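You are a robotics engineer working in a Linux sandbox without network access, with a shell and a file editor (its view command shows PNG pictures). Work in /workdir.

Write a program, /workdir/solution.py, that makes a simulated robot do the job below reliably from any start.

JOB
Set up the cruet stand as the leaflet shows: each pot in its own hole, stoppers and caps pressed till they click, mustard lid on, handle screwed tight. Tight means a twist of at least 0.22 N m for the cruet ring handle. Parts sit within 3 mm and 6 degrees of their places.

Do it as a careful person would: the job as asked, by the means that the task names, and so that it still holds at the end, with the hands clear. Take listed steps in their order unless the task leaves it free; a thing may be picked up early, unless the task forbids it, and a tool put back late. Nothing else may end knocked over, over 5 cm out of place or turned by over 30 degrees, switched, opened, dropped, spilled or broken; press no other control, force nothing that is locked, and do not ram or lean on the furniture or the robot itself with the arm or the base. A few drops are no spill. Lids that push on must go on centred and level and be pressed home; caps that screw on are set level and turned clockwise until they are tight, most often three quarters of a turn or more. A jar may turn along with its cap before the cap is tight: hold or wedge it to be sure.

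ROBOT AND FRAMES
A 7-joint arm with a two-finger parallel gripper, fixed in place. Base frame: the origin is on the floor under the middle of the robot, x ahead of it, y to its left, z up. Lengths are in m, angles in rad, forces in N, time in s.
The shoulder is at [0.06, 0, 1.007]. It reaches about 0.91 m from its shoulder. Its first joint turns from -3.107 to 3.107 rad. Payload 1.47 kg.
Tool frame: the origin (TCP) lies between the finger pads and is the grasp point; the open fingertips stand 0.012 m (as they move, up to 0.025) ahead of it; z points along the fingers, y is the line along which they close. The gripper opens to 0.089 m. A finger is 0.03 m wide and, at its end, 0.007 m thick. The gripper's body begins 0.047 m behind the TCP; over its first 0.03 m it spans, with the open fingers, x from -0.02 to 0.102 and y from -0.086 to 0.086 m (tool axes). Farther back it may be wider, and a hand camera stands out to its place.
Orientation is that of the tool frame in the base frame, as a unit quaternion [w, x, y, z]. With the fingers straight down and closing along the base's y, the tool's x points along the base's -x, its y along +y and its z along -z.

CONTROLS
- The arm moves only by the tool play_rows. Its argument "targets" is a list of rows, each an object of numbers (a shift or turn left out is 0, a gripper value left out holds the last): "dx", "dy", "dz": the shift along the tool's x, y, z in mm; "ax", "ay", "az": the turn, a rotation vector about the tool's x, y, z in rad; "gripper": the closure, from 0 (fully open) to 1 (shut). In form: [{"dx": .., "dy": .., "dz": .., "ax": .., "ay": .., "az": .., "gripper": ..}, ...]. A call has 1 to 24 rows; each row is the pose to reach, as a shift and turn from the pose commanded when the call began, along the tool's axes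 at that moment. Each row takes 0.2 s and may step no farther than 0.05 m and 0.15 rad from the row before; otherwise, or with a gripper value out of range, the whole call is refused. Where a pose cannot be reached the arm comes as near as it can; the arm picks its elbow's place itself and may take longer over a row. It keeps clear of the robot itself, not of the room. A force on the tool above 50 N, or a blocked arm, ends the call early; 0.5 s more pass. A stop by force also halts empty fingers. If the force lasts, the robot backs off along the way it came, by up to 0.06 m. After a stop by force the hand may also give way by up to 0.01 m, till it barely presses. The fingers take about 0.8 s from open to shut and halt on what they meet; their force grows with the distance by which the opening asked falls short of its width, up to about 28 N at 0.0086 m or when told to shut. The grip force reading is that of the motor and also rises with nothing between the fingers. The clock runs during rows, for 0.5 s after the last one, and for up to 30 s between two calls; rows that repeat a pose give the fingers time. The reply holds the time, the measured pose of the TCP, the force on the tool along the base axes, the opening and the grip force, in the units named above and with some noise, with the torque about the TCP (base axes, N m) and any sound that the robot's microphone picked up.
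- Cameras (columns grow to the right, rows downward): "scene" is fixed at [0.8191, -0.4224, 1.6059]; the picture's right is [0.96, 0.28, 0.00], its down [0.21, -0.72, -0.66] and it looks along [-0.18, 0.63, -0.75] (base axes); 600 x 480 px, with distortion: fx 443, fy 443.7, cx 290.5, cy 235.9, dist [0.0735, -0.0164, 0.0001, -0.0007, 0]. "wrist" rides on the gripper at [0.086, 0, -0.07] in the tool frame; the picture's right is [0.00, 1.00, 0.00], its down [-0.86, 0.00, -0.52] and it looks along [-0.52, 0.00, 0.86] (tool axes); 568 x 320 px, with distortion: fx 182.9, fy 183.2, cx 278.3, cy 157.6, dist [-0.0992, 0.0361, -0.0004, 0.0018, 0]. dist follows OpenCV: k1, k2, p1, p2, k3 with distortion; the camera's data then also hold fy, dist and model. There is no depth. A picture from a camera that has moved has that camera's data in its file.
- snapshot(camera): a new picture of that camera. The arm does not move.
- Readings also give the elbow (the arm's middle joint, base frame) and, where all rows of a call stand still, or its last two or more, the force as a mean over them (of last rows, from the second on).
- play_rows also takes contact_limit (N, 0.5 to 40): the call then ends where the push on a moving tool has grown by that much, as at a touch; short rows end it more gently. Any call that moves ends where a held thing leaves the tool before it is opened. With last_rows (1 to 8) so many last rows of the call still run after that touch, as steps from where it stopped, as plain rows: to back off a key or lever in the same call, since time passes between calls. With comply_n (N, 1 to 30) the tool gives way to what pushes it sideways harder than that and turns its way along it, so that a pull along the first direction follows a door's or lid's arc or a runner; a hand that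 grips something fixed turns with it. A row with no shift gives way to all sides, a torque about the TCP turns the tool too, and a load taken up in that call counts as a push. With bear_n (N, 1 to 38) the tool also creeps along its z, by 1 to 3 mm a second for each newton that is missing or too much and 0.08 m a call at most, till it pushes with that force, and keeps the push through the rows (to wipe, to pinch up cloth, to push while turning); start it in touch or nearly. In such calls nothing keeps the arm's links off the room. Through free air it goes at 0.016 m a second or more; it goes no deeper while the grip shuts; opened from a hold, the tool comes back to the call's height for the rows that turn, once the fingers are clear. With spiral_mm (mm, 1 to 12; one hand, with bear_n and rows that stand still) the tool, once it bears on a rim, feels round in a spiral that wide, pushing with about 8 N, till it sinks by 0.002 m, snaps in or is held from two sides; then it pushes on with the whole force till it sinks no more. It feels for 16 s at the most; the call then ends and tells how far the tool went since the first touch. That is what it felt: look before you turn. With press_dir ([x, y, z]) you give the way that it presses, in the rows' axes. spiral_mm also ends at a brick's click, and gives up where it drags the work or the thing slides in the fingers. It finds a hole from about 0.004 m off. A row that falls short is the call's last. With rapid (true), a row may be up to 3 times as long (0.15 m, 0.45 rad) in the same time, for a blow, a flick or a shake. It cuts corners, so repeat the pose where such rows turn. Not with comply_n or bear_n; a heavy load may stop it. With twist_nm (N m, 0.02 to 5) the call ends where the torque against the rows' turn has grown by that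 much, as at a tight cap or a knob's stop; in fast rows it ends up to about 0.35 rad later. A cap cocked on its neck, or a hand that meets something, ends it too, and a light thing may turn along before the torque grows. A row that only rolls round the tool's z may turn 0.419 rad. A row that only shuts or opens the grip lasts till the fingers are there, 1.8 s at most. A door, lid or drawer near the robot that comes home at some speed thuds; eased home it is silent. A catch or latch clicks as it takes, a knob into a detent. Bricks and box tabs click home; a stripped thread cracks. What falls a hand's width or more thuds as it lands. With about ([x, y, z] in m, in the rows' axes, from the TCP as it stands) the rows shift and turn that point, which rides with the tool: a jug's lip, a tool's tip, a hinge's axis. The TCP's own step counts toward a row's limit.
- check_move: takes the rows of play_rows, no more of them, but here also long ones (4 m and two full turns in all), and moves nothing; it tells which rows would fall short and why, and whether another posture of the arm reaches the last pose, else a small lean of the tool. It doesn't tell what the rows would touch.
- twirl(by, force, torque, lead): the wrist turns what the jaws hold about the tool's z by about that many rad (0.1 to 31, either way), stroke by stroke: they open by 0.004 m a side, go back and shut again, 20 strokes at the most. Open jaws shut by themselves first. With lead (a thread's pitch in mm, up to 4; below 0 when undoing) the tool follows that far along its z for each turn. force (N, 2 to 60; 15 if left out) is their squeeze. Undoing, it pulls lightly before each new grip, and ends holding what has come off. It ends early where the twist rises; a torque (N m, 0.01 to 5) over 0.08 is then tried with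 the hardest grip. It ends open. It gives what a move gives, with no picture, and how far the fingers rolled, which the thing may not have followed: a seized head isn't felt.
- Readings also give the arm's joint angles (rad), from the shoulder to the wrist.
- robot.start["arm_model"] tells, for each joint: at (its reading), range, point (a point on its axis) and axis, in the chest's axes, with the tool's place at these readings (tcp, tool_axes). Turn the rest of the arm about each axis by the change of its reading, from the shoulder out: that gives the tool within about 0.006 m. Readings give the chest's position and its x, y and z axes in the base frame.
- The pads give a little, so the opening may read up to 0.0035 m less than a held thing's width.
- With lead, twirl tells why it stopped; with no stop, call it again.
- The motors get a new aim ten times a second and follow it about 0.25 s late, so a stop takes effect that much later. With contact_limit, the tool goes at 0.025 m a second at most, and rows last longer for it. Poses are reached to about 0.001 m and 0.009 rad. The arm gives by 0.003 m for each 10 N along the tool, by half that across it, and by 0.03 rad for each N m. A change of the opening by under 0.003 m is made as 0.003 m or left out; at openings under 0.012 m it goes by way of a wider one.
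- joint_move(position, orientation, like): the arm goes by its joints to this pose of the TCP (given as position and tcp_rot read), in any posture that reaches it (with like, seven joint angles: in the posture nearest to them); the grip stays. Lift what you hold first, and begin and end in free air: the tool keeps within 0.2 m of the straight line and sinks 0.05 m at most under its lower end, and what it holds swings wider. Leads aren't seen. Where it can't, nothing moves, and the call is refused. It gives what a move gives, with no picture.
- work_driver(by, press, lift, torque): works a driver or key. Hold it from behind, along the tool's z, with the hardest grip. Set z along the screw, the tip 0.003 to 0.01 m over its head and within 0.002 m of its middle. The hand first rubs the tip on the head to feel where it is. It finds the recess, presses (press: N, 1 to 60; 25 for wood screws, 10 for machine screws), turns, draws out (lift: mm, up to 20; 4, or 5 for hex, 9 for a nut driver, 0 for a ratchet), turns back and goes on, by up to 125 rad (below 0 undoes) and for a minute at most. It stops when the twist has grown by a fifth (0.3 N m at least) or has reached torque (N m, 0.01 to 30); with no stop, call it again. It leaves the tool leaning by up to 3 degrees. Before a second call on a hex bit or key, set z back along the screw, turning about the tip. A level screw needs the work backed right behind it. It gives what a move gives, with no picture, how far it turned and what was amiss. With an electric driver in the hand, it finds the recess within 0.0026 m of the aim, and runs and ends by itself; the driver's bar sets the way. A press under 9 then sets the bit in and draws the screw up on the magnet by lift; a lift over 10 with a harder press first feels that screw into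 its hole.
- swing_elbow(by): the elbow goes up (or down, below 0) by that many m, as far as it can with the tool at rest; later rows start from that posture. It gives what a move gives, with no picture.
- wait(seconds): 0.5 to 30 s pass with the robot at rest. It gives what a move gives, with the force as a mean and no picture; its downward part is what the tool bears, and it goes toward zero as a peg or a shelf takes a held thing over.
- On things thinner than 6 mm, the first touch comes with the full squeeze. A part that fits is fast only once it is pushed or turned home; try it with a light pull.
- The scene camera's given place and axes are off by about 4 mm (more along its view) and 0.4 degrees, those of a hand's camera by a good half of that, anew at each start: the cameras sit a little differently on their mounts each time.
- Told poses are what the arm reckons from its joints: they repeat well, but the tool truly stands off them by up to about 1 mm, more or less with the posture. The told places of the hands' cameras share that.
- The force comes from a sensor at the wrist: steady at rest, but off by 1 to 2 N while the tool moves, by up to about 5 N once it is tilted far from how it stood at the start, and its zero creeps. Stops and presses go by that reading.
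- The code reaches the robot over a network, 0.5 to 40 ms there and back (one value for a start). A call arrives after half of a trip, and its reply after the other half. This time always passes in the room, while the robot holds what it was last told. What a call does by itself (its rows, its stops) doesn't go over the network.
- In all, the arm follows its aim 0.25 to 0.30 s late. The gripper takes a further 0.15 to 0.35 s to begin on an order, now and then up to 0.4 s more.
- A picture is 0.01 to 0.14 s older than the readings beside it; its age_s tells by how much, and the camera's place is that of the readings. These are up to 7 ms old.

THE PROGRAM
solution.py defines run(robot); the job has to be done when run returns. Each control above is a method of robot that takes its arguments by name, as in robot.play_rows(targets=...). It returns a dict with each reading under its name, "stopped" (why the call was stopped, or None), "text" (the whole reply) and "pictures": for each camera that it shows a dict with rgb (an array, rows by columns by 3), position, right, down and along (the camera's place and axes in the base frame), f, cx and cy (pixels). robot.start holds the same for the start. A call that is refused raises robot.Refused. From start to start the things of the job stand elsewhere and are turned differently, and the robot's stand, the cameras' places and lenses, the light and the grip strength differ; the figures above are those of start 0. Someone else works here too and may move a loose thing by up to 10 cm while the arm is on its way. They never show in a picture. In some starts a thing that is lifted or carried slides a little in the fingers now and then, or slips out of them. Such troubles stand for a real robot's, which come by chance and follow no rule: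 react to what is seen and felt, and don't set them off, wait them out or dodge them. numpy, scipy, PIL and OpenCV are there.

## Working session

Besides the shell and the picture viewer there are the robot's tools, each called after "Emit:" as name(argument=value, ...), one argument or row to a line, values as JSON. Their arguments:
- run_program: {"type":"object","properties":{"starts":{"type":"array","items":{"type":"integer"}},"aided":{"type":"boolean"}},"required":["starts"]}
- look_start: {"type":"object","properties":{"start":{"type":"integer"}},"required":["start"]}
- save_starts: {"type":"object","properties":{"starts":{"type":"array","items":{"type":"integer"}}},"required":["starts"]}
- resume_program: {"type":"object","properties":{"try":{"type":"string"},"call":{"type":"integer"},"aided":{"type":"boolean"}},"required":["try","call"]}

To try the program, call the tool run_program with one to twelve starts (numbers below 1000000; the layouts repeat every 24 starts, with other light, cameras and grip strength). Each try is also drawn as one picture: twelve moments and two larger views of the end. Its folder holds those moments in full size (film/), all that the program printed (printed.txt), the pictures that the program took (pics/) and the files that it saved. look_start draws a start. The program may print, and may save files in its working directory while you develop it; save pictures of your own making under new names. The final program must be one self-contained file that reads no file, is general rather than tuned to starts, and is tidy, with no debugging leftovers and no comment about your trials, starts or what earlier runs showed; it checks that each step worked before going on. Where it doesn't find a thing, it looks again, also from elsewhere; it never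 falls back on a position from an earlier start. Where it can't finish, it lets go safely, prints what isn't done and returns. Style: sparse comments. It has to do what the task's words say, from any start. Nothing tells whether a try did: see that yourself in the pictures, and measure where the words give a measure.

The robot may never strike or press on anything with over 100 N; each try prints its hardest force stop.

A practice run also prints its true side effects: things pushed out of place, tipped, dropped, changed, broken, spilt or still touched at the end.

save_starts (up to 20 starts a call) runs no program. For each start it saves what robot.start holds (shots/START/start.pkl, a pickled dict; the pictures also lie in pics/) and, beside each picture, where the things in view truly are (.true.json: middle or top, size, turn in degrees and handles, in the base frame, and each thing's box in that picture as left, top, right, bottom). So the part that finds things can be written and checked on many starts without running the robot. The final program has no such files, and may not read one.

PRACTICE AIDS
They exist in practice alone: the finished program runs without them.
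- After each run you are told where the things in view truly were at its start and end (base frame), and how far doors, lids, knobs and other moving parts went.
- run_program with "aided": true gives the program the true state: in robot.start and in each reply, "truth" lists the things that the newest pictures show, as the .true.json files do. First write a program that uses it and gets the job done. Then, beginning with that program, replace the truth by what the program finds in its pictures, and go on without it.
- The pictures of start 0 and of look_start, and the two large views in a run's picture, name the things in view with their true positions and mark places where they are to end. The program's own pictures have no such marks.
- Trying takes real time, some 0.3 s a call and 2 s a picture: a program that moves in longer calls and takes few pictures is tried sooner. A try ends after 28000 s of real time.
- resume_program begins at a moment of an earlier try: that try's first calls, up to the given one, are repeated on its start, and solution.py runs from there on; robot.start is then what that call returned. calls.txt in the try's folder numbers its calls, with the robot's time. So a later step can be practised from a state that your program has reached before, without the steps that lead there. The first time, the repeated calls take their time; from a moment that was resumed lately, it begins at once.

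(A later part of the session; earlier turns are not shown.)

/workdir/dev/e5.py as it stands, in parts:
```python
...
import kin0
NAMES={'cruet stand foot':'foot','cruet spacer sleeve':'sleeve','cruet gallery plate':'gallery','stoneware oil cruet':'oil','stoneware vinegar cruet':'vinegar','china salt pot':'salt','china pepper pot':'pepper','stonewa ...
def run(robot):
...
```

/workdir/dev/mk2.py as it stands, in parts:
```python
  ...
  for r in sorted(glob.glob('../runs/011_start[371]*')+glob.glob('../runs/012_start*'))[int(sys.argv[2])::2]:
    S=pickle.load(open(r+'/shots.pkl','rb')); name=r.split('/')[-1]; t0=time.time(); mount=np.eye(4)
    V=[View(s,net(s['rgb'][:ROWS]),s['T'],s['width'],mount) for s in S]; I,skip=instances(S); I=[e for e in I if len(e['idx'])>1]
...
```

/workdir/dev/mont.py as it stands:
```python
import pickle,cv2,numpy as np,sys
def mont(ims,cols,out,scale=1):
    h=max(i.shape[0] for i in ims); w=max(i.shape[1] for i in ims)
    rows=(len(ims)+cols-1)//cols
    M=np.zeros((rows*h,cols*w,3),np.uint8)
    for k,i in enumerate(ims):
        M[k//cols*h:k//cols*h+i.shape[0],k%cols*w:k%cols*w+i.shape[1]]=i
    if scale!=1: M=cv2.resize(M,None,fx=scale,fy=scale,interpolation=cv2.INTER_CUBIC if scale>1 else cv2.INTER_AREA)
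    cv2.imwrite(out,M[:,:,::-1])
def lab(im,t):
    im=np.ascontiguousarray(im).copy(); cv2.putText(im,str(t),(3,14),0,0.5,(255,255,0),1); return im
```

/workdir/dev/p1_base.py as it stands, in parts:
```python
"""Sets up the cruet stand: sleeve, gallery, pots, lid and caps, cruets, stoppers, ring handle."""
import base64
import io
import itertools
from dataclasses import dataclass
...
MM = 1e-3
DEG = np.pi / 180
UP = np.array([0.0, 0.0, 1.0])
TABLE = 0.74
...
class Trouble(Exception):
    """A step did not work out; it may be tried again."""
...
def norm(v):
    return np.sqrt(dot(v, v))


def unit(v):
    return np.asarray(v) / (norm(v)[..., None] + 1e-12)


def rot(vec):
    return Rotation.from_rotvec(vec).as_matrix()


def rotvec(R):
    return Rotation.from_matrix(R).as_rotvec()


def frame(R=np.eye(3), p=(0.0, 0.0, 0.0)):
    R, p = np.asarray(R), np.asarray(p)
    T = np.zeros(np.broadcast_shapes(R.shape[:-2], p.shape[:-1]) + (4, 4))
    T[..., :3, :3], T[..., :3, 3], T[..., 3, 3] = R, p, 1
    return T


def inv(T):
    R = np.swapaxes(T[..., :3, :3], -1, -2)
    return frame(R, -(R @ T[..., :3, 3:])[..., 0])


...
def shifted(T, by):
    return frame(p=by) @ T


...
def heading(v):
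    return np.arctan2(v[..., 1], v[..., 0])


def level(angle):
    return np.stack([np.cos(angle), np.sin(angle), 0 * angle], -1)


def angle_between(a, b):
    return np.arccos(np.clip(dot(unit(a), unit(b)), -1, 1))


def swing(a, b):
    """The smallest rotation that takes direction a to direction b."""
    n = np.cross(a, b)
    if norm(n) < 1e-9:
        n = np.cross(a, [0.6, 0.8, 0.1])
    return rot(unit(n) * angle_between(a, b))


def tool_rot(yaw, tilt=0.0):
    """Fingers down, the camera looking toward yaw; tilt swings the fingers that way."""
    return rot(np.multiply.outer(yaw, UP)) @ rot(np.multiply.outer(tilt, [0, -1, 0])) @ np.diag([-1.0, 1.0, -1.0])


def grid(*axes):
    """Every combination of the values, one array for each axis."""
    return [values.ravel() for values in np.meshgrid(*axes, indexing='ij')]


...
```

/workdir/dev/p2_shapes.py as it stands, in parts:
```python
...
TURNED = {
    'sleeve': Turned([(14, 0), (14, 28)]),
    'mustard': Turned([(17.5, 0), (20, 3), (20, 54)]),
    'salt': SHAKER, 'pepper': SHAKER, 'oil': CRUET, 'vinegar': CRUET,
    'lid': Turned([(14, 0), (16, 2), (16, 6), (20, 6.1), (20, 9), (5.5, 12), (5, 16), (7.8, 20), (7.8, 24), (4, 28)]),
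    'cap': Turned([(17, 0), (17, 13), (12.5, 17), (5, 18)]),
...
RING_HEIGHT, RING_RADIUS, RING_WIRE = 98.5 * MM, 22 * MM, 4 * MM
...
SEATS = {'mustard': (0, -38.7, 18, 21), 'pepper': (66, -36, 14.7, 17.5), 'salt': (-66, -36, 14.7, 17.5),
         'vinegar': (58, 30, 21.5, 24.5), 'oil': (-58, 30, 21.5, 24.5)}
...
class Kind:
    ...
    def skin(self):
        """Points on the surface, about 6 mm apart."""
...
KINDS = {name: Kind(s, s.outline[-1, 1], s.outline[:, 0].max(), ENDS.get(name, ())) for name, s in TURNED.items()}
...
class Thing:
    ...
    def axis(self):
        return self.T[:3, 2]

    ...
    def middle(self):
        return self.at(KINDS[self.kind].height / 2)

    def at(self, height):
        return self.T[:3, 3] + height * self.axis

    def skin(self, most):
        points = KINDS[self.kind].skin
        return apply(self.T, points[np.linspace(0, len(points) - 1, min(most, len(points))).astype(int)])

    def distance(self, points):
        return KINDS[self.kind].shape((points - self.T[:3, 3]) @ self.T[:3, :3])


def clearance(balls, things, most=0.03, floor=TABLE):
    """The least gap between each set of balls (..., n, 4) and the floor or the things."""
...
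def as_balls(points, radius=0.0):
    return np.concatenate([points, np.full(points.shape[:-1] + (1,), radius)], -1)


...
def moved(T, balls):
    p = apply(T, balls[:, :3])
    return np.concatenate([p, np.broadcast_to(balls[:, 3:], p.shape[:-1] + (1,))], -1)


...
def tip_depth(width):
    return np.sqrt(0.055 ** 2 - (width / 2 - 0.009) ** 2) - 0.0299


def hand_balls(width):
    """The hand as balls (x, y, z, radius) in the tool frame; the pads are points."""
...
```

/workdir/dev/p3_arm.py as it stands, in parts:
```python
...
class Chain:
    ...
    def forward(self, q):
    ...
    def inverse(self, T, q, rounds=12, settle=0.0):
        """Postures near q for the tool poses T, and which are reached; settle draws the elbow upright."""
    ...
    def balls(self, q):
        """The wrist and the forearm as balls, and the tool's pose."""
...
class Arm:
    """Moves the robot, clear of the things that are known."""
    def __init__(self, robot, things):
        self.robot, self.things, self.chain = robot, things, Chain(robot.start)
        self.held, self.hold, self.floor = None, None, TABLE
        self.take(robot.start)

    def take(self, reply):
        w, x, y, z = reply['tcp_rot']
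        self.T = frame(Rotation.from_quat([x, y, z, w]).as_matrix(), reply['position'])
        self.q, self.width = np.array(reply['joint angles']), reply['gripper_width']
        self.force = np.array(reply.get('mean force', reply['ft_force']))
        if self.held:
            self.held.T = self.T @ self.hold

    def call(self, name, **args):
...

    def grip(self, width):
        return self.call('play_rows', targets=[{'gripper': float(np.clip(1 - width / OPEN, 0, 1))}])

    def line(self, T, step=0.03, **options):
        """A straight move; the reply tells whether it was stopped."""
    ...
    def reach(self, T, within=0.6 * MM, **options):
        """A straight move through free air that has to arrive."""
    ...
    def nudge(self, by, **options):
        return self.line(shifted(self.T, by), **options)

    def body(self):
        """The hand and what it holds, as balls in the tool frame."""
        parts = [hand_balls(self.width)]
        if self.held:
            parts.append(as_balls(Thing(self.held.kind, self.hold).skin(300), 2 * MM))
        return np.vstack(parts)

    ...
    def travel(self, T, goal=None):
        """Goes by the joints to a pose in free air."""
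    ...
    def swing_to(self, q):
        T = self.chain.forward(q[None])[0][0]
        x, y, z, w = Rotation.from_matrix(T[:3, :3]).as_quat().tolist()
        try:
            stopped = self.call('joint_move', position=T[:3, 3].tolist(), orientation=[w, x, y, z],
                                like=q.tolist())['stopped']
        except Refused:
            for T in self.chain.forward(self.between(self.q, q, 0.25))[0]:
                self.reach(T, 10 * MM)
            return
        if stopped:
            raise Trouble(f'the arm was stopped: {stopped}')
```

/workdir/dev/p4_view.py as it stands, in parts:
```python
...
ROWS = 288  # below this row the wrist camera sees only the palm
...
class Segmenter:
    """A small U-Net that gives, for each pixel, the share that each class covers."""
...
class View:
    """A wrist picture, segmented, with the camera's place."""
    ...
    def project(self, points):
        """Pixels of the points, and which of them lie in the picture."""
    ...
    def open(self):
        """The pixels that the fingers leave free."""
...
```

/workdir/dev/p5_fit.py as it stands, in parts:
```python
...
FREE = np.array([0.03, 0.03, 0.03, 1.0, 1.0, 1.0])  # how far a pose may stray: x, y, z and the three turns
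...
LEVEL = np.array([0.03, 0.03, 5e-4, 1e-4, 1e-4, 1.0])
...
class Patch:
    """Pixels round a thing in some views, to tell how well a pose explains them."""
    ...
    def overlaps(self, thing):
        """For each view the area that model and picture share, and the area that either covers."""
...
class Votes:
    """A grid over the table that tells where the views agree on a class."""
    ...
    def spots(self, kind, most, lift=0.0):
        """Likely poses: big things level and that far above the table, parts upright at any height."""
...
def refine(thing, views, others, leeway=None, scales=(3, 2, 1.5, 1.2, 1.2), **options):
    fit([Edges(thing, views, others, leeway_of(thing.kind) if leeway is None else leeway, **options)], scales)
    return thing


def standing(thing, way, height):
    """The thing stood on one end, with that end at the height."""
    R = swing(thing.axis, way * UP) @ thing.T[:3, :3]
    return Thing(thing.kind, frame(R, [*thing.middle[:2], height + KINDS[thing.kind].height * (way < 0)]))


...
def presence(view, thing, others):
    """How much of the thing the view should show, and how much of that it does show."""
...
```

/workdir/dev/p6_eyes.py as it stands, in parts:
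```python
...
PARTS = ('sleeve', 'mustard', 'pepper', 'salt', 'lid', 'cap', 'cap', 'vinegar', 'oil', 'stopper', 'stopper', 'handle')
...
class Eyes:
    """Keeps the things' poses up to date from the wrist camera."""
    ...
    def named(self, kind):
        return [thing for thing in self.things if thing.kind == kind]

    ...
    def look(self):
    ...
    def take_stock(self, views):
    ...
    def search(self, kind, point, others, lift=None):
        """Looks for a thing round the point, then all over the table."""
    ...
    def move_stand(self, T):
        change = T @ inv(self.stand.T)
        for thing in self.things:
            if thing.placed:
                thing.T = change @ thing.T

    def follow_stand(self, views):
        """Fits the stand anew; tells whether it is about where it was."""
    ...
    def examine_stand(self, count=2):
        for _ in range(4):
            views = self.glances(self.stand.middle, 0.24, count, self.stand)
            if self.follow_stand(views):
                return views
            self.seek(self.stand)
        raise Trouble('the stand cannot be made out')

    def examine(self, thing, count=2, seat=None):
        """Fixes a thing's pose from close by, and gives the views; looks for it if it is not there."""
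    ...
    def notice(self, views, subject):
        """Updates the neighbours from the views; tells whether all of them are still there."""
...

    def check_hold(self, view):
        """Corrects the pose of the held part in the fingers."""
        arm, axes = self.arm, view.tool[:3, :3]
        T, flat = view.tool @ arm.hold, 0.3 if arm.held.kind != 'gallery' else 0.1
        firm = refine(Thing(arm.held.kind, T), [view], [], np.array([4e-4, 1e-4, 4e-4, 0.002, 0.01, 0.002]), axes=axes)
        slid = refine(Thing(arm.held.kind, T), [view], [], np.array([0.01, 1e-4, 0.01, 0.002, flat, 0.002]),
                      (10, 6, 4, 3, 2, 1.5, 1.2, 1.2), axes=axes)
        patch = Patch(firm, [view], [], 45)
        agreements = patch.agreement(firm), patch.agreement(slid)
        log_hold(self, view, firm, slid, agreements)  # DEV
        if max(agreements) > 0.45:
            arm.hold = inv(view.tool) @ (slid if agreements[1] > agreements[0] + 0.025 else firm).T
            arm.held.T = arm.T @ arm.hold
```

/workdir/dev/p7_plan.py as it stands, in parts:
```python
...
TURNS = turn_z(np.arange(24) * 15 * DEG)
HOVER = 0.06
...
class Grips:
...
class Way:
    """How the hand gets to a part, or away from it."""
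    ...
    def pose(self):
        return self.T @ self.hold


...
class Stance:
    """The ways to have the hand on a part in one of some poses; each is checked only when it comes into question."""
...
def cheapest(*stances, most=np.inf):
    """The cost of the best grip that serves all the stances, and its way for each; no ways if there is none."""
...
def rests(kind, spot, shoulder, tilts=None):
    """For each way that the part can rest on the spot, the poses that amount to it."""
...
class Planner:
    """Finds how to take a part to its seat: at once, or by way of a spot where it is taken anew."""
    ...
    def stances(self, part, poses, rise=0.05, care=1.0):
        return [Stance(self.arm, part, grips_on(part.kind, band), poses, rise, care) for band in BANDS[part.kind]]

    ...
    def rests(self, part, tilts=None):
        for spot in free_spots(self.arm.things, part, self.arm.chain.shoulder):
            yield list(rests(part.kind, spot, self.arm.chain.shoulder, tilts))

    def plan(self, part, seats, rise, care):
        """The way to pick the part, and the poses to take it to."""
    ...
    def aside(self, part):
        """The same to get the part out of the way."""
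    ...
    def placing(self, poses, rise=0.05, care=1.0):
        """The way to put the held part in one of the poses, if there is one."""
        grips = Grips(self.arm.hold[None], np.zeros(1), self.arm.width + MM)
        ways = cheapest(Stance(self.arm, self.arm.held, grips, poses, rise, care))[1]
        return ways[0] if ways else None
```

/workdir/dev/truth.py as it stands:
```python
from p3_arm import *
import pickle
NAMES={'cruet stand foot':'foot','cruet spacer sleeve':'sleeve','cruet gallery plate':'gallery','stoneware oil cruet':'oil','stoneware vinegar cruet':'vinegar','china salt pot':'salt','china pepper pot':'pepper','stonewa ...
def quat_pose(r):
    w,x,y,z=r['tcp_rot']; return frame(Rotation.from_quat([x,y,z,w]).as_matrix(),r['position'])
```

```bash
cd /workdir; cat dev/e6.py; cut -c1-200 runs/019_start1/log.txt | head -30; grep -h -A14 "cap aim" runs/00[5-7]_start2/log.txt | cut -c1-220 | head -24
```

```text
from label import *
def run(robot):
    st=pickle.load(open('/workdir/shots/1/start.pkl','rb')); robot.start.update({k:st[k] for k in('arm_model','chest position')})
    tr=lambda cam='wrist':{NAMES.get(t['name']):t for t in robot.snapshot(camera=cam)['truth']}
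    A=Arm(robot,[])
    def rep(tag,n=10):
        m=np.array([robot.wait(seconds=.5)['moment'][2] for _ in range(n)]); t=tr()
        log('>',tag,'mean %.3f'%m.mean(),m,A.q[6],[(k,t[k]['yaw']) for k in('handle','gallery','foot') if k in t])
    roll=lambda a,n,**k:A.call('play_rows',targets=[{'az':a*(i+1)/n} for i in range(n)],**k)
    rep('0')
    A.grip(.075); roll(-np.pi,8); A.grip(0)
    r=roll(np.pi,24,twist_nm=.12); rep('stop')
    r=roll(.4,20,twist_nm=.3); rep('stop.3')
    A.call('twirl',by=.4,force=28,torque=.33,lead=1.25); rep('twirl',2); A.grip(0)
    for n in range(14):
        roll(.05,2); rep('more',8)
    A.grip(.05); rep('end',2)
> 0 mean 0.032 [0.03 0.03 0.04 0.03 0.03 0.03 0.03 0.03 0.04 0.03] 0.623 [('handle', -4.0), ('gallery', -42.0), ('foot', -43.0)]
    . 197.2 play_rows {'n': 1, 'to': [0.155]} [0.4726, 0.2482, 0.9429] [0.1, 0.4, 0.0] 0.0748
    . 199.5 play_rows {'n': 8, 'to': [-3.142]} [0.4717, 0.2482, 0.9439] [-0.3, 0.6, 0.1] 0.0748
    . 201.3 play_rows {'n': 1, 'to': [1.0]} [0.4717, 0.2483, 0.9439] [-0.1, 0.8, 0.1] 0.008
    . 202.6 play_rows {'twist_nm': 0.12, 'n': 24, 'to': [3.142]} [0.4717, 0.2484, 0.9439] [-0.2, 0.9, 0.1] 0.008 stopped in row 3: the torque grew by the amount asked; the commanded pose is now the me
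> stop mean -0.040 [-0.05 -0.09  0.   -0.06 -0.1  -0.09  0.05 -0.06 -0.01  0.01] -2.243 [('handle', -19.0), ('gallery', -42.0), ('foot', -43.0)]
    . 215.6 play_rows {'twist_nm': 0.3, 'n': 20, 'to': [0.4]} [0.4717, 0.2485, 0.9438] [0.0, 0.1, 0.0] 0.008 stopped in row 6: the torque grew by the amount asked; the commanded pose is now the measur
> stop.3 mean 0.025 [ 0.12  0.02 -0.14  0.1  -0.14 -0.03  0.12  0.02  0.06  0.12] -2.161 [('handle', -24.0), ('gallery', -42.0), ('foot', -43.0)]
    . 237.6 twirl {'by': 0.4, 'force': 28, 'torque': 0.33, 'lead': 1.25} [0.4716, 0.2487, 0.9438] [-0.3, 0.4, 0.1] 0.0148 fingers rolled: 0.017 strokes: 2 stopped: the twist at the wrist rose to the t
> twirl mean 0.000 [0. 0.] -2.047 [('handle', -32.0), ('gallery', -42.0), ('foot', -43.0)]
    . 241.0 play_rows {'n': 1, 'to': [1.0]} [0.4716, 0.2487, 0.9437] [-0.5, 0.5, 0.4] 0.0084
    . 241.9 play_rows {'n': 2, 'to': [0.05]} [0.4715, 0.2487, 0.9437] [0.3, -0.6, 0.1] 0.0084
> more mean 0.300 [0.47 0.33 0.52 0.27 0.22 0.18 0.24 0.17] -2.014 [('handle', -33.0), ('gallery', -42.0), ('foot', -43.0)]
    . 251.1 play_rows {'n': 2, 'to': [0.05]} [0.4714, 0.2487, 0.9435] [0.1, -0.6, 0.3] 0.0084
> more mean 0.450 [0.69 0.48 0.51 0.38 0.52 0.54 0.25 0.23] -1.969 [('handle', -35.0), ('gallery', -43.0), ('foot', -43.0)]
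    . 260.2 play_rows {'n': 2, 'to': [0.05]} [0.4714, 0.2487, 0.9435] [0.5, -0.2, 0.5] 0.0084
> more mean 0.571 [0.76 0.71 0.74 0.51 0.45 0.44 0.55 0.41] -1.918 [('handle', -38.0), ('gallery', -43.0), ('foot', -43.0)]
    . 269.3 play_rows {'n': 2, 'to': [0.05]} [0.4712, 0.2488, 0.9435] [-0.2, -0.7, 0.5] 0.0088
> more mean 0.634 [0.75 0.78 0.71 0.66 0.63 0.55 0.57 0.42] -1.864 [('handle', -41.0), ('gallery', -44.0), ('foot', -44.0)]
    . 278.4 play_rows {'n': 2, 'to': [0.05]} [0.4711, 0.2489, 0.9436] [0.2, -0.1, 0.2] 0.0088
> more mean 0.642 [0.72 0.7  0.8  0.64 0.58 0.51 0.55 0.64] -1.815 [('handle', -44.0), ('gallery', -45.0), ('foot', -45.0)]
    . 287.6 play_rows {'n': 2, 'to': [0.05]} [0.4713, 0.2487, 0.9436] [0.3, 0.0, 0.3] 0.0088
> more mean 0.625 [0.78 0.7  0.75 0.75 0.51 0.48 0.49 0.54] -1.77 [('handle', -46.0), ('gallery', -47.0), ('foot', -46.0)]
    . 296.7 play_rows {'n': 2, 'to': [0.05]} [0.4709, 0.2488, 0.9436] [-0.1, -0.2, 0.5] 0.0092
> more mean 0.688 [0.74 0.72 0.72 0.82 0.7  0.59 0.69 0.52] -1.716 [('handle', -49.0), ('gallery', -48.0), ('foot', -48.0)]
    . 305.8 play_rows {'n': 2, 'to': [0.05]} [0.471, 0.2485, 0.9435] [-0.4, 0.0, 0.3] 0.0088
> more mean 0.704 [0.84 0.85 0.68 0.77 0.54 0.68 0.68 0.59] -1.667 [('handle', -52.0), ('gallery', -49.0), ('foot', -49.0)]
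    . 314.9 play_rows {'n': 2, 'to': [0.05]} [0.471, 0.249, 0.9435] [0.3, 0.3, 0.3] 0.0088
> more mean 0.667 [0.71 0.69 0.8  0.62 0.74 0.51 0.65 0.62] -1.616 [('handle', -54.0), ('gallery', -51.0), ('foot', -50.0)]
    . 324.1 play_rows {'n': 2, 'to': [0.05]} [0.4712, 0.2483, 0.9435] [0.2, -0.1, 0.8] 0.0092
```

```bash
cd /workdir/dev; python3 - <<'E'
s=open('p6_eyes.py').read()
s=s.replace('''    def check_hold(self, view):''','''    def confirm(self, thing, views):
        """Looks once more before the fingers go round the thing."""
        view, others = self.look(), self.others(thing)
        if presence(view, thing, others)[0] < 0.4:
            return
        now = refine(Thing(thing.kind, thing.T), [view], others, LEVEL * [1, 1, 1, 1, 1, 0.01], (8, 5, 3, 2, 1.5))
        agreement = Patch(now, [view], others).agreement(now)
        log('  confirm %.2f shift %.1f' % (agreement, norm(now.middle - thing.middle) / MM))  # DEV
        if norm(now.middle - thing.middle) > 3.5 * MM or agreement < 0.35:
            raise Trouble(f'the {thing.kind} is not where it was')
        refine(thing, views + [view], others, LEVEL if abs(thing.axis[2]) > 0.9999 else FREE)
        log('  confirmed', log_error(thing))  # DEV

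    def check_hold(self, view):''')
open('p6_eyes.py','w').write(s)
E
cat > p8_job.py <<'E'
from p7_plan import *  # DEV


# ---------------------------------------------------------------- the job

@dataclass
class Step:
    kind: str
    host: str
    seat: tuple  # in mm on the host
    entry: float  # how far above the seat the part may first touch
    press: float = 0.0  # how far above the seat it may stay till it is pressed or screwed down
    part: Thing = None
    tight: bool = False

    def __str__(self):
        return f'the {self.kind} on the {self.host}'


def leaflet_steps():
    def pots(*kinds):
        return [Step(kind, 'gallery', (*SEATS[kind][:2], -28), 0.034) for kind in kinds]

    return [Step('sleeve', 'foot', (0, 0, 22), 0.076), Step('gallery', 'foot', (0, 0, 50), 0.048),
            *pots('mustard', 'pepper', 'salt'), Step('lid', 'mustard', (0, 0, 48), 0.006, 0.002),
            *[Step('cap', host, (0, 0, 56), 0.008, 0.006) for host in ('pepper', 'salt')], *pots('vinegar', 'oil'),
            *[Step('stopper', host, (0, 0, 103), 0.011, 0.004) for host in ('vinegar', 'oil')],
            Step('handle', 'gallery', (0, 0, 30), 0.018, 0.006)]


TIGHT = 0.42  # N m, well above what is asked and well below what the thread bears
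FARTHEST = 0.678  # from the shoulder, where the hand can still stand upright over the ring


def fingertip_grips(kind):
    """Poses with the shut fingertips just over the part's top."""
    lean = np.arange(-30, 31, 10) * DEG
    R = rot(np.outer(np.pi - lean, [0, 1, 0]))
    touch = np.c_[-0.015 * np.sign(lean), 0 * lean, np.full(len(lean), tip_depth(0))]
    return Grips(frame(R, touch - R[:, :, 2] * (KINDS[kind].height + 0.006)), np.abs(lean), 0.0)


class Job:
    def __init__(self, robot):
        self.things, self.steps = [], leaflet_steps()
        self.arm = Arm(robot, self.things)
        self.eyes, self.planner = Eyes(self.arm), Planner(self.arm)

    def run(self):
        self.persist(self.eyes.survey, 3)
        for step in self.steps:
            log('=========', step)  # DEV
            self.persist(lambda: self.complete(step), 8)
        self.withdraw()

    def persist(self, action, attempts):
        for left in reversed(range(attempts)):
            try:
                return action()
            except Trouble as trouble:
                log('TROUBLE', trouble)  # DEV
                self.get_clear()
                if not left:
                    raise

    def get_clear(self):
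        """Lets go of whatever is not being carried, and lifts the hand."""
        with contextlib.suppress(Trouble):
            if not self.arm.held and self.arm.squeezing:
                self.arm.grip(self.arm.width + 0.012)
            self.arm.nudge(UP * 0.05, contact_limit=15)

    def withdraw(self):
        if self.arm.held:
            self.set_down()
        place = self.arm.chain.shoulder * [1, 1, 0] + 0.42 * level(20 * DEG) + UP * (TABLE + 0.36)
        self.arm.travel(frame(tool_rot(20 * DEG), place))

    def host(self, step):
        return self.eyes.named(step.host)[0]

    def seat(self, step):
        return self.host(step).T @ frame(p=np.multiply(step.seat, MM))

    def seats(self, step):
        return self.seat(step)[None] if step.kind == 'gallery' else self.seat(step) @ TURNS

    def choose(self, step):
        loose = [thing for thing in self.eyes.named(step.kind) if not thing.placed]
        if not loose:
            loose = [self.eyes.search(step.kind, self.eyes.stand.middle, self.things)]
            self.things += loose
        return loose[0]

    def complete(self, step):
        """Works on the step till a look shows that it is done."""
        part = step.part = step.part or self.choose(step)
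        for _ in range(7):
            if self.arm.held:
                self.set_down()
            self.bring_in_reach()
            views = self.eyes.examine(part, seat=self.seat(step)[:3, 3])
            if not self.eyes.notice(views, part):
                continue
            if norm(part.T[:3, 3] - self.seat(step)[:3, 3]) < 0.03 and not self.eyes.follow_stand(views):
                self.eyes.examine_stand()
                continue
            off, tilt = part.T[:3, 3] - self.seat(step)[:3, 3], angle_between(part.axis, UP)
            tilt = min(tilt, np.pi - tilt) if part.kind == 'sleeve' else tilt
            off += (part.middle - UP * KINDS[part.kind].height / 2 - part.T[:3, 3]) * (part.kind == 'sleeve')
            log('  off seat', off / MM, 'tilt %.0f' % (tilt / DEG))  # DEV
            home = norm(off) < 3 * MM and tilt < 6 * DEG
            if home and (step.tight or not step.press):
                part.T, part.placed = standing(part, 1, self.seat(step)[2, 3]).T, True
                log_things(self.eyes, 'done')  # DEV
                return
            if step.press and norm(off[:2]) < 4 * MM and off[2] < step.press + 3 * MM and tilt < 15 * DEG:
                step.tight = self.screw(part) if part.kind == 'handle' else self.press(step)
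            elif self.in_the_way(step):
                self.move_aside(self.in_the_way(step)[0])
            else:
                self.move(step, views)
        raise Trouble(f'{step} does not stay in place')

    def in_the_way(self, step):
        path = np.vstack([Thing(step.kind, shifted(self.seat(step), UP * height)).skin(600)
                          for height in np.linspace(0, step.entry + 0.02, 6)])
        return [thing for thing in self.things if thing.kind in PARTS and not thing.placed and thing is not step.part
                and thing.distance(path).min() < 3 * MM]

    def move_aside(self, thing):
        views = self.eyes.examine(thing)
        way, poses = self.planner.aside(thing)
        self.pick(thing, way, views)
        self.set_down(poses)

    def move(self, step, views):
        seats, step.tight = self.seats(step), False
        way, poses = self.planner.plan(step.part, seats, step.entry + 0.04, 2 if step.press else 1)
        self.pick(step.part, way, views)
        if poses is seats:
            self.insert(step)
        else:
            self.set_down(poses)

    def hover(self, way):
        arm = self.arm
        if way.opening < arm.width:
            arm.grip(way.opening)
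        T = shifted(way.T, way.away * HOVER)
        arm.travel(T, arm.chain.inverse(T[None], way.q)[0][0])
        if way.opening > arm.width + 2 * MM:
            arm.grip(way.opening)

    def grasp(self, part, way, views):
        arm, before = self.arm, part.T
        log_way('grasp', way)  # DEV
        self.hover(way)
        self.eyes.confirm(part, views)
        part.T = part.T @ inv(before) @ way.pose
        T = part.T @ inv(way.hold)
        try:
            arm.line(shifted(T, way.away * 0.6 * HOVER))
            arm.line(shifted(T, way.away * 2 * MM), 0.005, contact_limit=5)
            if norm((arm.T - T)[:3, 3]) > 5 * MM:
                raise Trouble(f'the hand met something at the {part.kind}')
            arm.reach(T, contact_limit=5)
            arm.grip(0)
            if abs(arm.width + MM - way.width) > 3.5 * MM:
                raise Trouble(f'the fingers missed the {part.kind}')
        except Trouble:
            arm.grip(way.opening)
            arm.line(shifted(T, way.away * HOVER))
            raise

    def pick(self, part, way, views):
        arm = self.arm
        self.grasp(part, way, views)
        hold = inv(arm.T) @ part.T
        hold[:3, :3] = swing(hold[:3, 2], hold[:3, 2] * [1, 0, 1]) @ hold[:3, :3]
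        hold[1, 3] = 0
        if part.kind == 'gallery':
            hold[:3, :3] = swing(way.hold[:3, 2], hold[:3, 2]) @ way.hold[:3, :3]
        arm.held, arm.hold = part, hold
        log_held(self.eyes)  # DEV
        arm.nudge(UP * 0.05, step=0.012)
        self.eyes.look()

    def carry(self, way, rise):
        T = shifted(way.T, UP * rise)
        self.arm.travel(T, self.arm.chain.inverse(T[None], way.q)[0][0])

    def release(self, way):
        arm = self.arm
        arm.held = None
        arm.grip(way.opening)
        arm.nudge(way.away * HOVER, step=0.012)

    def set_down(self, poses=None):
        """Puts the held part on the table, in one of the poses if it can be."""
        arm, part = self.arm, self.arm.held
        options = itertools.chain([] if poses is None else [[poses]], self.planner.rests(part),
                                  self.planner.rests(part, (180,)))
        options = [poses for group in options for poses in group]
        for drop, poses in itertools.product((0, 0.003, 0.007, 0.015), options):
            way = self.planner.placing(shifted(poses, UP * drop))
            if way:
                break
        else:
            raise Trouble(f'there is no place to put the {part.kind} down')
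        log_way('set down', way)  # DEV
        self.carry(way, 0.05)
        arm.reach(shifted(way.T, UP * 0.012), 2 * MM)
        arm.line(shifted(way.T, -UP * MM), 0.002, contact_limit=3)
        self.release(way)

    def aim(self, step, way, views):
        """The tool's pose with the part in its seat, by a new look at both; none if they are not as planned."""
        views.append(self.eyes.look())
        host = self.host(step)
        if not self.eyes.follow_stand(views):
            self.arm.nudge(UP * 0.04)
            self.eyes.examine_stand()
            return None
        if host.kind in TURNED:
            before = host.T  # DEV
            refine(host, views, self.eyes.others(host), LEVEL * [0.03, 0.03, 1, 1, 1, 0.01])
            log('  host moved', (host.T - before)[:3, 3] / MM, log_error(host))  # DEV
        seat = self.seat(step)
        T = (seat if step.kind == 'gallery' else frame(way.pose[:3, :3], seat[:3, 3])) @ inv(self.arm.hold)
        change = inv(way.T) @ T
        return T if norm(change[:3, 3]) + 0.05 * norm(rotvec(change[:3, :3])) < 5 * MM else None

    def insert(self, step):
        arm = self.arm
        for _ in range(4):
            way = self.planner.placing(self.seats(step), step.entry + 0.04, 2 if step.press else 1)
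            if not way:
                break
            log_way('insert', way)  # DEV
            self.carry(way, step.entry + 0.04)
            views = []
            for above in (0.008, 0.003):
                T = self.aim(step, way, views)
                if T is None:
                    break
                arm.reach(shifted(T, UP * (step.entry + above)), 0.5 * MM)
            else:
                if self.lower(step, T):
                    return self.release(way)
                arm.line(shifted(T, UP * (step.entry + 0.04)), 0.01)
        raise Trouble(f'{step} does not go in')

    def lower(self, step, T):
        """Lowers the held part into its seat, feeling for the way if it stops short."""
        arm = self.arm
        log_held(self.eyes)  # DEV
        zero = arm.force
        for tries in range(3):
            arm.nudge(UP * (T[2, 3] - arm.T[2, 3] - 2 * MM), step=0.003, contact_limit=5, comply_n=3)
            left = arm.T[2, 3] - T[2, 3]
            log('  lowered, left', (arm.T - T)[:3, 3] / MM, arm.force - zero)  # DEV
            if left < (step.press + 1.5 * MM if step.press else 6 * MM):
                break
            if tries == 2:
                return False
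            arm.call('play_rows', targets=[{}] * 3, bear_n=8, spiral_mm=4, press_dir=(-UP @ arm.T[:3, :3]).tolist())
            arm.ease(zero)
        if step.press and step.kind != 'handle':
            step.tight = arm.push(30, zero, max(left, 0) + 3 * MM)
        arm.ease(zero)
        return True

    def press(self, step):
        """Presses the part home with the shut fingertips."""
        arm, part = self.arm, step.part
        top = standing(part, 1, part.middle[2] - KINDS[part.kind].height / 2)
        ways = cheapest(Stance(arm, part, fingertip_grips(part.kind), top.T @ TURNS, 0.02))[1]
        if not ways:
            raise Trouble(f'{step} cannot be reached to press it')
        log_way('press', ways[0])  # DEV
        arm.grip(0)
        self.carry(ways[0], 0.03)
        self.eyes.confirm(part, [])
        arm.reach(ways[0].T)
        zero = arm.force
        arm.nudge(-UP * 0.012, step=0.002, contact_limit=4)
        arm.push(45, zero, step.press + 3 * MM)
        arm.ease(zero)
        arm.nudge(UP * 0.04)
        return True

    def screw(self, handle):
        """Turns the ring, half a turn at a time, till it is tight."""
        arm = self.arm
        T = frame(tool_rot(heading(handle.T[:3, 0])), handle.at(0.11))
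        (q,), _ = arm.chain.postures(T[None])
        windows = np.array([0, -0.6, 0.6, -1.2, 1.2])[:, None] + np.linspace(-np.pi / 2, np.pi / 2, 13)
        postures = np.c_[np.tile(q[:6], (windows.size, 1)), windows.ravel()]
        links, tools = arm.chain.balls(postures)
        gaps = clearance(np.concatenate([moved(tools, hand_balls(0.075)), links], 1), self.eyes.others(handle), 0.015)
        first, *_, last = windows[gaps.reshape(windows.shape).min(1).argmax()]
        q[6] = first + (q[6] - first) % np.pi
        T = arm.chain.forward(q[None])[0][0]
        self.grasp(handle, Way(T, inv(T) @ handle.T, 2 * RING_WIRE, 0.04, UP, q), [])
        zero, turned, gently, firm = arm.twist(), 0.0, 0, 0
        while firm < 2 and turned < 14 * np.pi:
            if arm.q[6] > last + (0.4 if gently else -0.1):
                arm.grip(0.075)
                arm.roll(-np.pi, 0.39)
                arm.grip(0)
            before = arm.q[6]
            if gently:
                arm.roll(0.04, 0.02)
                twist = zero - arm.twist()
                firm, gently = firm + (twist > TIGHT), gently - (twist < 0.12)
                log('  twist %.2f' % twist)  # DEV
            elif arm.roll(last - before, 0.2, twist_nm=0.15)['stopped']:
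                gently = 8
            turned += arm.q[6] - before
        log('  turned %.2f' % (turned / 2 / np.pi))  # DEV
        arm.grip(0.04)
        arm.nudge(UP * 0.05)
        return firm >= 2

    def bring_in_reach(self):
        """Slides the stand nearer if the ring could not be turned where it stands."""
        arm, stand = self.arm, self.eyes.stand
        if norm((stand.middle - arm.chain.shoulder)[:2]) < FARTHEST:
            return
        views = self.eyes.examine_stand()
        foot, loose = self.eyes.named('foot')[0], [thing for thing in self.things if not thing.placed]
        length, way = grid(np.arange(0.005, 0.13, 0.005), np.arange(-60, 61, 15) * DEG)
        shifts = length[:, None] * level(heading(arm.chain.shoulder - stand.middle) + way)
        shifts = shifts[norm((stand.middle + shifts - arm.chain.shoulder)[:, :2]) < FARTHEST - 0.008][:40]
        path = foot.skin(1500) + shifts[:, None, None] * np.array([0.4, 0.7, 1])[:, None, None]
        gaps = clearance(as_balls(path), loose, 0.006, 0).min(1)
        ways = cheapest(self.planner.stances(stand, stand.T[None], 0.01)[0])[1]
        if not len(shifts) or gaps.max() < MM or not ways:
            return
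        self.grasp(stand, ways[0], views)
        before = arm.T
        arm.nudge(shifts[gaps.argmax()], step=0.005, contact_limit=25)
        self.eyes.move_stand(shifted(stand.T, (arm.T - before)[:3, 3] * [1, 1, 0]))
        self.release(ways[0])
        self.eyes.examine_stand()


def run(robot):
    job = Job(robot)
    dev_start(job)  # DEV
    try:
        job.run()
        print('The cruet stand is set up.')
    except Trouble as trouble:
        with contextlib.suppress(Trouble):
            job.withdraw()
        left = [str(step) for step in job.steps if not (step.part and step.part.placed)]
        print(f'Stopped because {trouble}. Not done: {", ".join(left)}.')
    finally:  # DEV
        dev_end(job)  # DEV
E
python3 - <<'E'
s=open('p1_base.py').read()
s=s.replace("import base64\n","import base64\nimport contextlib\n")
open('p1_base.py','w').write(s)
s=open('p3_arm.py').read()
s=s.replace("""        self.held, self.hold, self.floor = None, None, TABLE
""","""        self.held, self.hold, self.floor, self.squeezing = None, None, TABLE, False
""")
s=s.replace("""    def grip(self, width):
""","""    def grip(self, width):
        self.squeezing = width == 0
""")
s=s.replace('''    def body(self):''','''    def roll(self, angle, step, **options):
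        count = min(int(np.ceil(abs(angle) / step)), 24)
        return self.call('play_rows', targets=[{'az': angle * (i + 1) / count} for i in range(count)], **options)

    def twist(self):
        return np.mean([self.call('wait', seconds=0.5)['moment'][2] for _ in range(3)])

    def sag(self):
        """The way in which to push so that the tool, as the arm gives, goes straight down."""
        return -UP - 0.25 * unit((self.T[:3, 3] - self.chain.shoulder) * [1, 1, 0])

    def push(self, force, zero, depth):
        """Presses down till something clicks, or the force or the depth is reached; tells whether it clicked."""
        lowest = self.T[2, 3] - depth
        for _ in range(14):
            load = self.force - zero
            if load[2] > force or self.T[2, 3] < lowest:
                break
            down = min(0.005, 0.001 + 0.0004 * (force - load[2]))
            reply = self.nudge(self.sag() * down + load * [1, 1, 0] * 0.15 * MM, step=0.002)
            if 'snap' in reply['text'] or 'click' in reply['text']:
                return True
            if reply['stopped']:
                break
        return False

    def ease(self, zero):
        """Backs off till the tool barely presses."""
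        for _ in range(4):
            load = self.force - zero
            if load[2] < 3:
                break
            self.nudge(-self.sag() * (load[2] - 1) * 0.5 * MM + load * [1, 1, 0] * 0.15 * MM, step=0.005)

    def body(self):''')
open('p3_arm.py','w').write(s)
E
cat > devlog.py <<'E'
import os,sys,time,pickle,numpy as np
np.set_printoptions(precision=3,suppress=True,linewidth=220)
_f=None
NAMES={'cruet stand foot':'foot','cruet spacer sleeve':'sleeve','cruet gallery plate':'gallery','stoneware oil cruet':'oil','stoneware vinegar cruet':'vinegar','china salt pot':'salt','china pepper pot':'pepper','stoneware mustard pot':'mustard','mustard pot lid':'lid','cruet stopper':'stopper','shaker cap':'cap','cruet ring handle':'handle','cruet gallery board':'rails','cruet pot board':'rack','cruet stand leaflet':'leaflet'}
class _D: truth=[]; seen={}; shots=[]; job=None; calls=0
def log(*a):
    global _f
    if _f is None: _f=open('log.txt','a',buffering=1) if '/runs/' in os.getcwd() else sys.stdout
    print(*a,file=_f)
def log_reply(name,args,r):
    _D.calls+=1
    extra=[l[:110] for l in r['text'].split('\n') if not l.startswith(('clock','position','tcp_rot','ft_force','moment','gripper_w','grasp_f','joint','elbow','chest','mean'))]
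    a={k:v for k,v in args.items() if k not in('targets','position','orientation','like','press_dir')}
    if 'targets' in args: a['n']=len(args['targets']); a['to']=[round(v,3 if k[0] in 'ag' else 1) for k,v in args['targets'][-1].items()]
    if 'like' in args:
        d=np.abs(np.array(args['like'])-r['joint angles']).max()
        if d>0.1: a['offlike']=round(d,2)
    log('    .',_D.calls,r['clock'],name,a,r['position'],r['ft_force'],r['gripper_width'],*extra)
def dev_weights():
    return pickle.load(open('/workdir/nets/current.pkl','rb'))
def dev_start(job):
    _D.job=job; robot=job.arm.robot
    class Tap:
        start=robot.start; Refused=robot.Refused
        def __getattr__(s,n): return getattr(robot,n)
        def snapshot(s,**k):
            r=robot.snapshot(**k); _D.truth=r.get('truth') or []; _D.calls+=1; new={}
            for t in _D.truth:
                if t['name'] in NAMES: new.setdefault(NAMES[t['name']],[]).append(t)
            for k,v in new.items(): _D.seen[k]=v if len(v)==2 or k not in('cap','stopper') else v+[t for t in _D.seen.get(k,[]) if np.abs(np.subtract(t['centre'],v[0]['centre'])).max()>.015][:1]
            return r
    job.arm.robot=Tap()
def log_view(eyes,picture,view):
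    a=eyes.arm
    _D.shots.append(dict(picture,T=view.tool,q=a.q,width=a.width,truth=_D.truth,call=_D.calls,mount=eyes.mount.copy(),held=a.held and a.held.kind,hold=a.hold,things=[(t.kind,t.T,t.placed) for t in eyes.things if t is not a.held]))
    log('    . %d picture #%d'%(_D.calls,len(_D.shots)-1))
    if len(_D.shots)%25==0: dev_save()
def dev_save():
    if '/runs/' in os.getcwd(): pickle.dump(_D.shots,open('shots.pkl','wb'))
def dev_end(job): dev_save(); log('END, cpu %.0f'%time.process_time())
def log_error(th):
    c=_D.seen.get(th.kind)
    if not c: return ''
    m=th.middle-(th.T[:3,1]*.001 if th.kind=='gallery' else 0)
    t=min(c,key=lambda t:np.abs(m-t['centre']).max()); tilt=np.degrees(np.arccos(np.clip(th.axis[2],-1,1)))
    s='ERR %s tilt %.0f/%d'%(np.round((m-t['centre'])*1e3,1),tilt,t['tilt'])
    if th.kind in('foot','gallery','rack','rails','leaflet'): s+=' yaw %.1f'%((np.degrees(np.arctan2(th.T[1,0],th.T[0,0]))-t['yaw']+180)%360-180)
    return s
def log_things(eyes,tag):
    if tag=='done': return
    for t in eyes.things: log('  ',tag,t.kind,t.middle,log_error(t))
def _lean(h): return np.degrees(np.arctan2(h[0,2],-h[2,2]))
def log_way(tag,w): log('  %s lean %.0f tilt %.0f hold %s opening %.0f away %s j7 %.1f'%(tag,_lean(w.hold),np.degrees(np.arccos(-w.T[2,2]*.999999)),w.hold[:3,3]*1e3,w.opening*1e3,w.away.round(1),w.q[6]))
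def log_held(eyes): log('  hold',eyes.arm.hold[:3,3]*1e3,'lean %.1f'%_lean(eyes.arm.hold))
def log_hold(eyes,view,firm,slid,ag):
    I=np.linalg.inv(view.tool); now=type(firm)(firm.kind,view.tool@eyes.arm.hold); d=lambda t:'%s %.1f'%(((t.middle-now.middle)@view.tool[:3,:3]*1e3).round(1),_lean(I@t.T)-_lean(eyes.arm.hold))
    log('  in hand firm %.2f'%ag[0],d(firm),'slid %.2f'%ag[1],d(slid),'prior',log_error(now))
E
cat > ../solution.py <<'E'
import sys
sys.path.insert(0, '/workdir/dev')
from p8_job import run
E
tail -2 ../nets/n4.log; python3 -c "import p8_job"
```

```text
10000 loss 0.2825 edge 0.2671 923s
10500 loss 0.2625 edge 0.2642 964s
```

```bash
cd /workdir/dev; cat > t4.py <<'E'
from label import *
from p6_eyes import *
import p6_eyes
import glob,sys,time
p6_eyes.log=lambda *a:0
net=Segmenter(pickle.load(open(sys.argv[1],'rb')))
class O: pass
for r in sorted(glob.glob('../runs/011_start[371]*')+glob.glob('../runs/012_start*'))[int(sys.argv[2])::int(sys.argv[3])]:
    S=pickle.load(open(r+'/shots.pkl','rb')); F=pickle.load(open(r+'/fitted.pkl','rb')); t0=time.time(); mount=np.eye(4)
    V=[View(s,net(s['rgb'][:ROWS]),s['T'],s['width'],mount) for s in S if s['tag'] in('survey','leaflet')]
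    I=[Thing(e['k'],e['T']) for e in F['I'] if 2 in e['idx']]
    E=Eyes.__new__(Eyes); E.arm=O(); E.arm.chain=O(); E.arm.chain.shoulder=np.array([.06,0,1.007]); found=E.take_stock(V); msg=[]
    for o in I:
        c=[t for t in found if t.kind==o.kind]
        if not c: msg.append(f'{o.kind} MISSING'); continue
        t=min(c,key=lambda t:norm(o.middle-t.middle)); ang=angle_between(o.axis,t.axis) if KINDS[t.kind].bound<.1 else norm(rotvec((inv(o.T)@t.T)[:3,:3]))
        if t.kind=='sleeve': ang=min(ang,np.pi-ang)
        d=norm(o.middle-t.middle)*1e3
        if d>4.5 or ang>8*DEG or t.kind=='leaflet': msg.append('%s %.0fmm %.0fd'%(t.kind,d,ang/DEG))
    print(r[8:],len(V),len(I),'%.0fs'%(time.time()-t0),' | '.join(msg),flush=True)
E
sleep 470; tail -1 ../nets/n4.log
```

```text
16000 loss 0.1877 edge 0.2305 1407s
```

```bash
cd /workdir/dev; while pgrep -f train.py >/dev/null; do sleep 3; done; tail -1 ../nets/n4.log; cp ../nets/n4.pkl ../nets/current.pkl; export OPENBLAS_NUM_THREADS=1; (python3 t4.py ../nets/n4.pkl 0 2 > /tmp/a0 & python3 t4.py ../nets/n4.pkl 1 2 > /tmp/a1; wait); cat /tmp/a0 /tmp/a1
```

```text
16000 loss 0.1877 edge 0.2305 1407s
011_start15 7 17 14s sleeve 6mm 12d | pepper 8mm 175d | mustard 5mm 0d | stopper 5mm 95d | leaflet 49mm 125d
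011_start7 7 17 14s lid 11mm 179d | handle 8mm 5d | leaflet 19mm 110d
012_start242 7 17 14s gallery 8mm 0d | oil 9mm 8d | pepper 6mm 2d | mustard 8mm 0d | lid 19mm 174d | leaflet 6mm 114d
012_start249 7 17 14s vinegar 9mm 4d | salt 3mm 180d | mustard 5mm 3d | lid 14mm 174d | stopper 2mm 180d | stopper 1mm 180d | leaflet 23mm 107d
012_start254 9 17 20s sleeve 7mm 0d | gallery 5mm 0d | lid 17mm 179d | handle 5mm 2d | leaflet 61mm 102d
012_start257 9 17 19s gallery 7mm 0d | vinegar 6mm 0d | salt 10mm 1d | pepper 5mm 0d | mustard 5mm 0d | lid 18mm 175d | stopper 10mm 9d | stopper 10mm 9d | cap 8mm 5d | cap 9mm 6d | handle 7mm 1d | rack 7mm 0d | leaflet 154mm 23d
012_start259 9 17 20s salt 7mm 31d | lid 12mm 177d | stopper 3mm 10d | leaflet 60mm 93d
012_start262 7 17 13s mustard 12mm 90d | stopper 2mm 19d | cap 1mm 18d | leaflet 13mm 122d
011_start3 7 17 14s foot 6mm 0d | sleeve 12mm 13d | gallery 8mm 5d | oil 6mm 0d | vinegar 12mm 1d | salt 5mm 0d | pepper 10mm 0d | mustard 11mm 4d | lid 10mm 0d | stopper 7mm 180d | stopper 8mm 153d | cap 6mm 0d | cap 13mm 23d | handle 5mm 8d | rails 6mm 1d | leaflet 65mm 143d | rack 7mm 1d
012_start240 9 17 20s lid 13mm 174d | cap 2mm 14d | leaflet 30mm 115d
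012_start248 7 17 13s vinegar 6mm 4d | salt 5mm 4d | pepper 22mm 90d | lid 5mm 180d | stopper 3mm 180d | cap 3mm 14d | leaflet 33mm 121d
012_start252 9 17 20s sleeve 3mm 8d | gallery 5mm 0d | lid 11mm 177d | cap 2mm 18d | leaflet 106mm 50d
012_start256 7 17 14s sleeve 8mm 8d | gallery 6mm 2d | pepper 6mm 167d | mustard 5mm 0d | lid 18mm 164d | stopper 11mm 6d | cap 9mm 17d | cap 6mm 9d | handle 6mm 2d | rails 4mm 180d | leaflet 130mm 119d
012_start258 7 17 14s oil 5mm 1d | pepper 4mm 180d | cap 8mm 65d | leaflet 23mm 110d
012_start261 7 17 13s sleeve 5mm 40d | vinegar 8mm 2d | stopper 6mm 0d | cap 5mm 13d | leaflet MISSING
```

```bash
cd /workdir/dev; cat > t7.py <<'E'
from label import *
from p6_eyes import *
from mont import *
import glob,sys,time
net=Segmenter(pickle.load(open('../nets/n4.pkl','rb')))
r='../runs/012_start242'
S=pickle.load(open(r+'/shots.pkl','rb')); F=pickle.load(open(r+'/fitted.pkl','rb')); mount=np.eye(4)
S=[s for s in S if s['tag'] in('survey','leaflet')]
V=[View(s,net(s['rgb'][:ROWS]),s['T'],s['width'],mount) for s in S]
L=[Thing(e['k'],e['T']) for e in F['I'] if e['k']=='leaflet'][0]
print(L.T.round(3),Patch(L,V,[]).overlaps(L))
vo=Votes(V,np.array([.5,.2,0]),.7,.27)
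for T in vo.spots('leaflet',2): print(T[:3,3],heading(T[:3,0])/DEG,heading(L.T[:3,0])/DEG)
ims=[]
for s,v in list(zip(S,V))[1:]:
    im=s['rgb'][:ROWS,:,::-1].copy(); im[...,2]=np.maximum(im[...,2]*.6,v.maps['leaflet'])
    uv,ins=v.project(L.skin(400))
    for p in uv[ins]: cv2.circle(im,tuple(int(x) for x in p),1,(0,255,0),-1)
    ims.append(im)
cv2.imwrite('../view/a.png',np.vstack([np.hstack(ims[:2]),np.hstack(ims[2:4]),np.hstack(ims[4:6])]))
E
python3 t7.py
```

```text
[[ 0.66   0.751 -0.03   0.829]
 [-0.751  0.66   0.009  0.311]
 [ 0.027  0.016  1.     0.74 ]
 [ 0.     0.     0.     1.   ]] [[ 89.322 122.194]
 [182.19  221.307]
 [528.792 577.847]
 [241.772 307.247]
 [417.006 473.547]
 [569.776 610.558]
 [293.975 356.54 ]]
[0.85 0.31 0.74] 172.5 -48.70838997432247
[1.07 0.35 0.74] 67.5 -48.70838997432247
```

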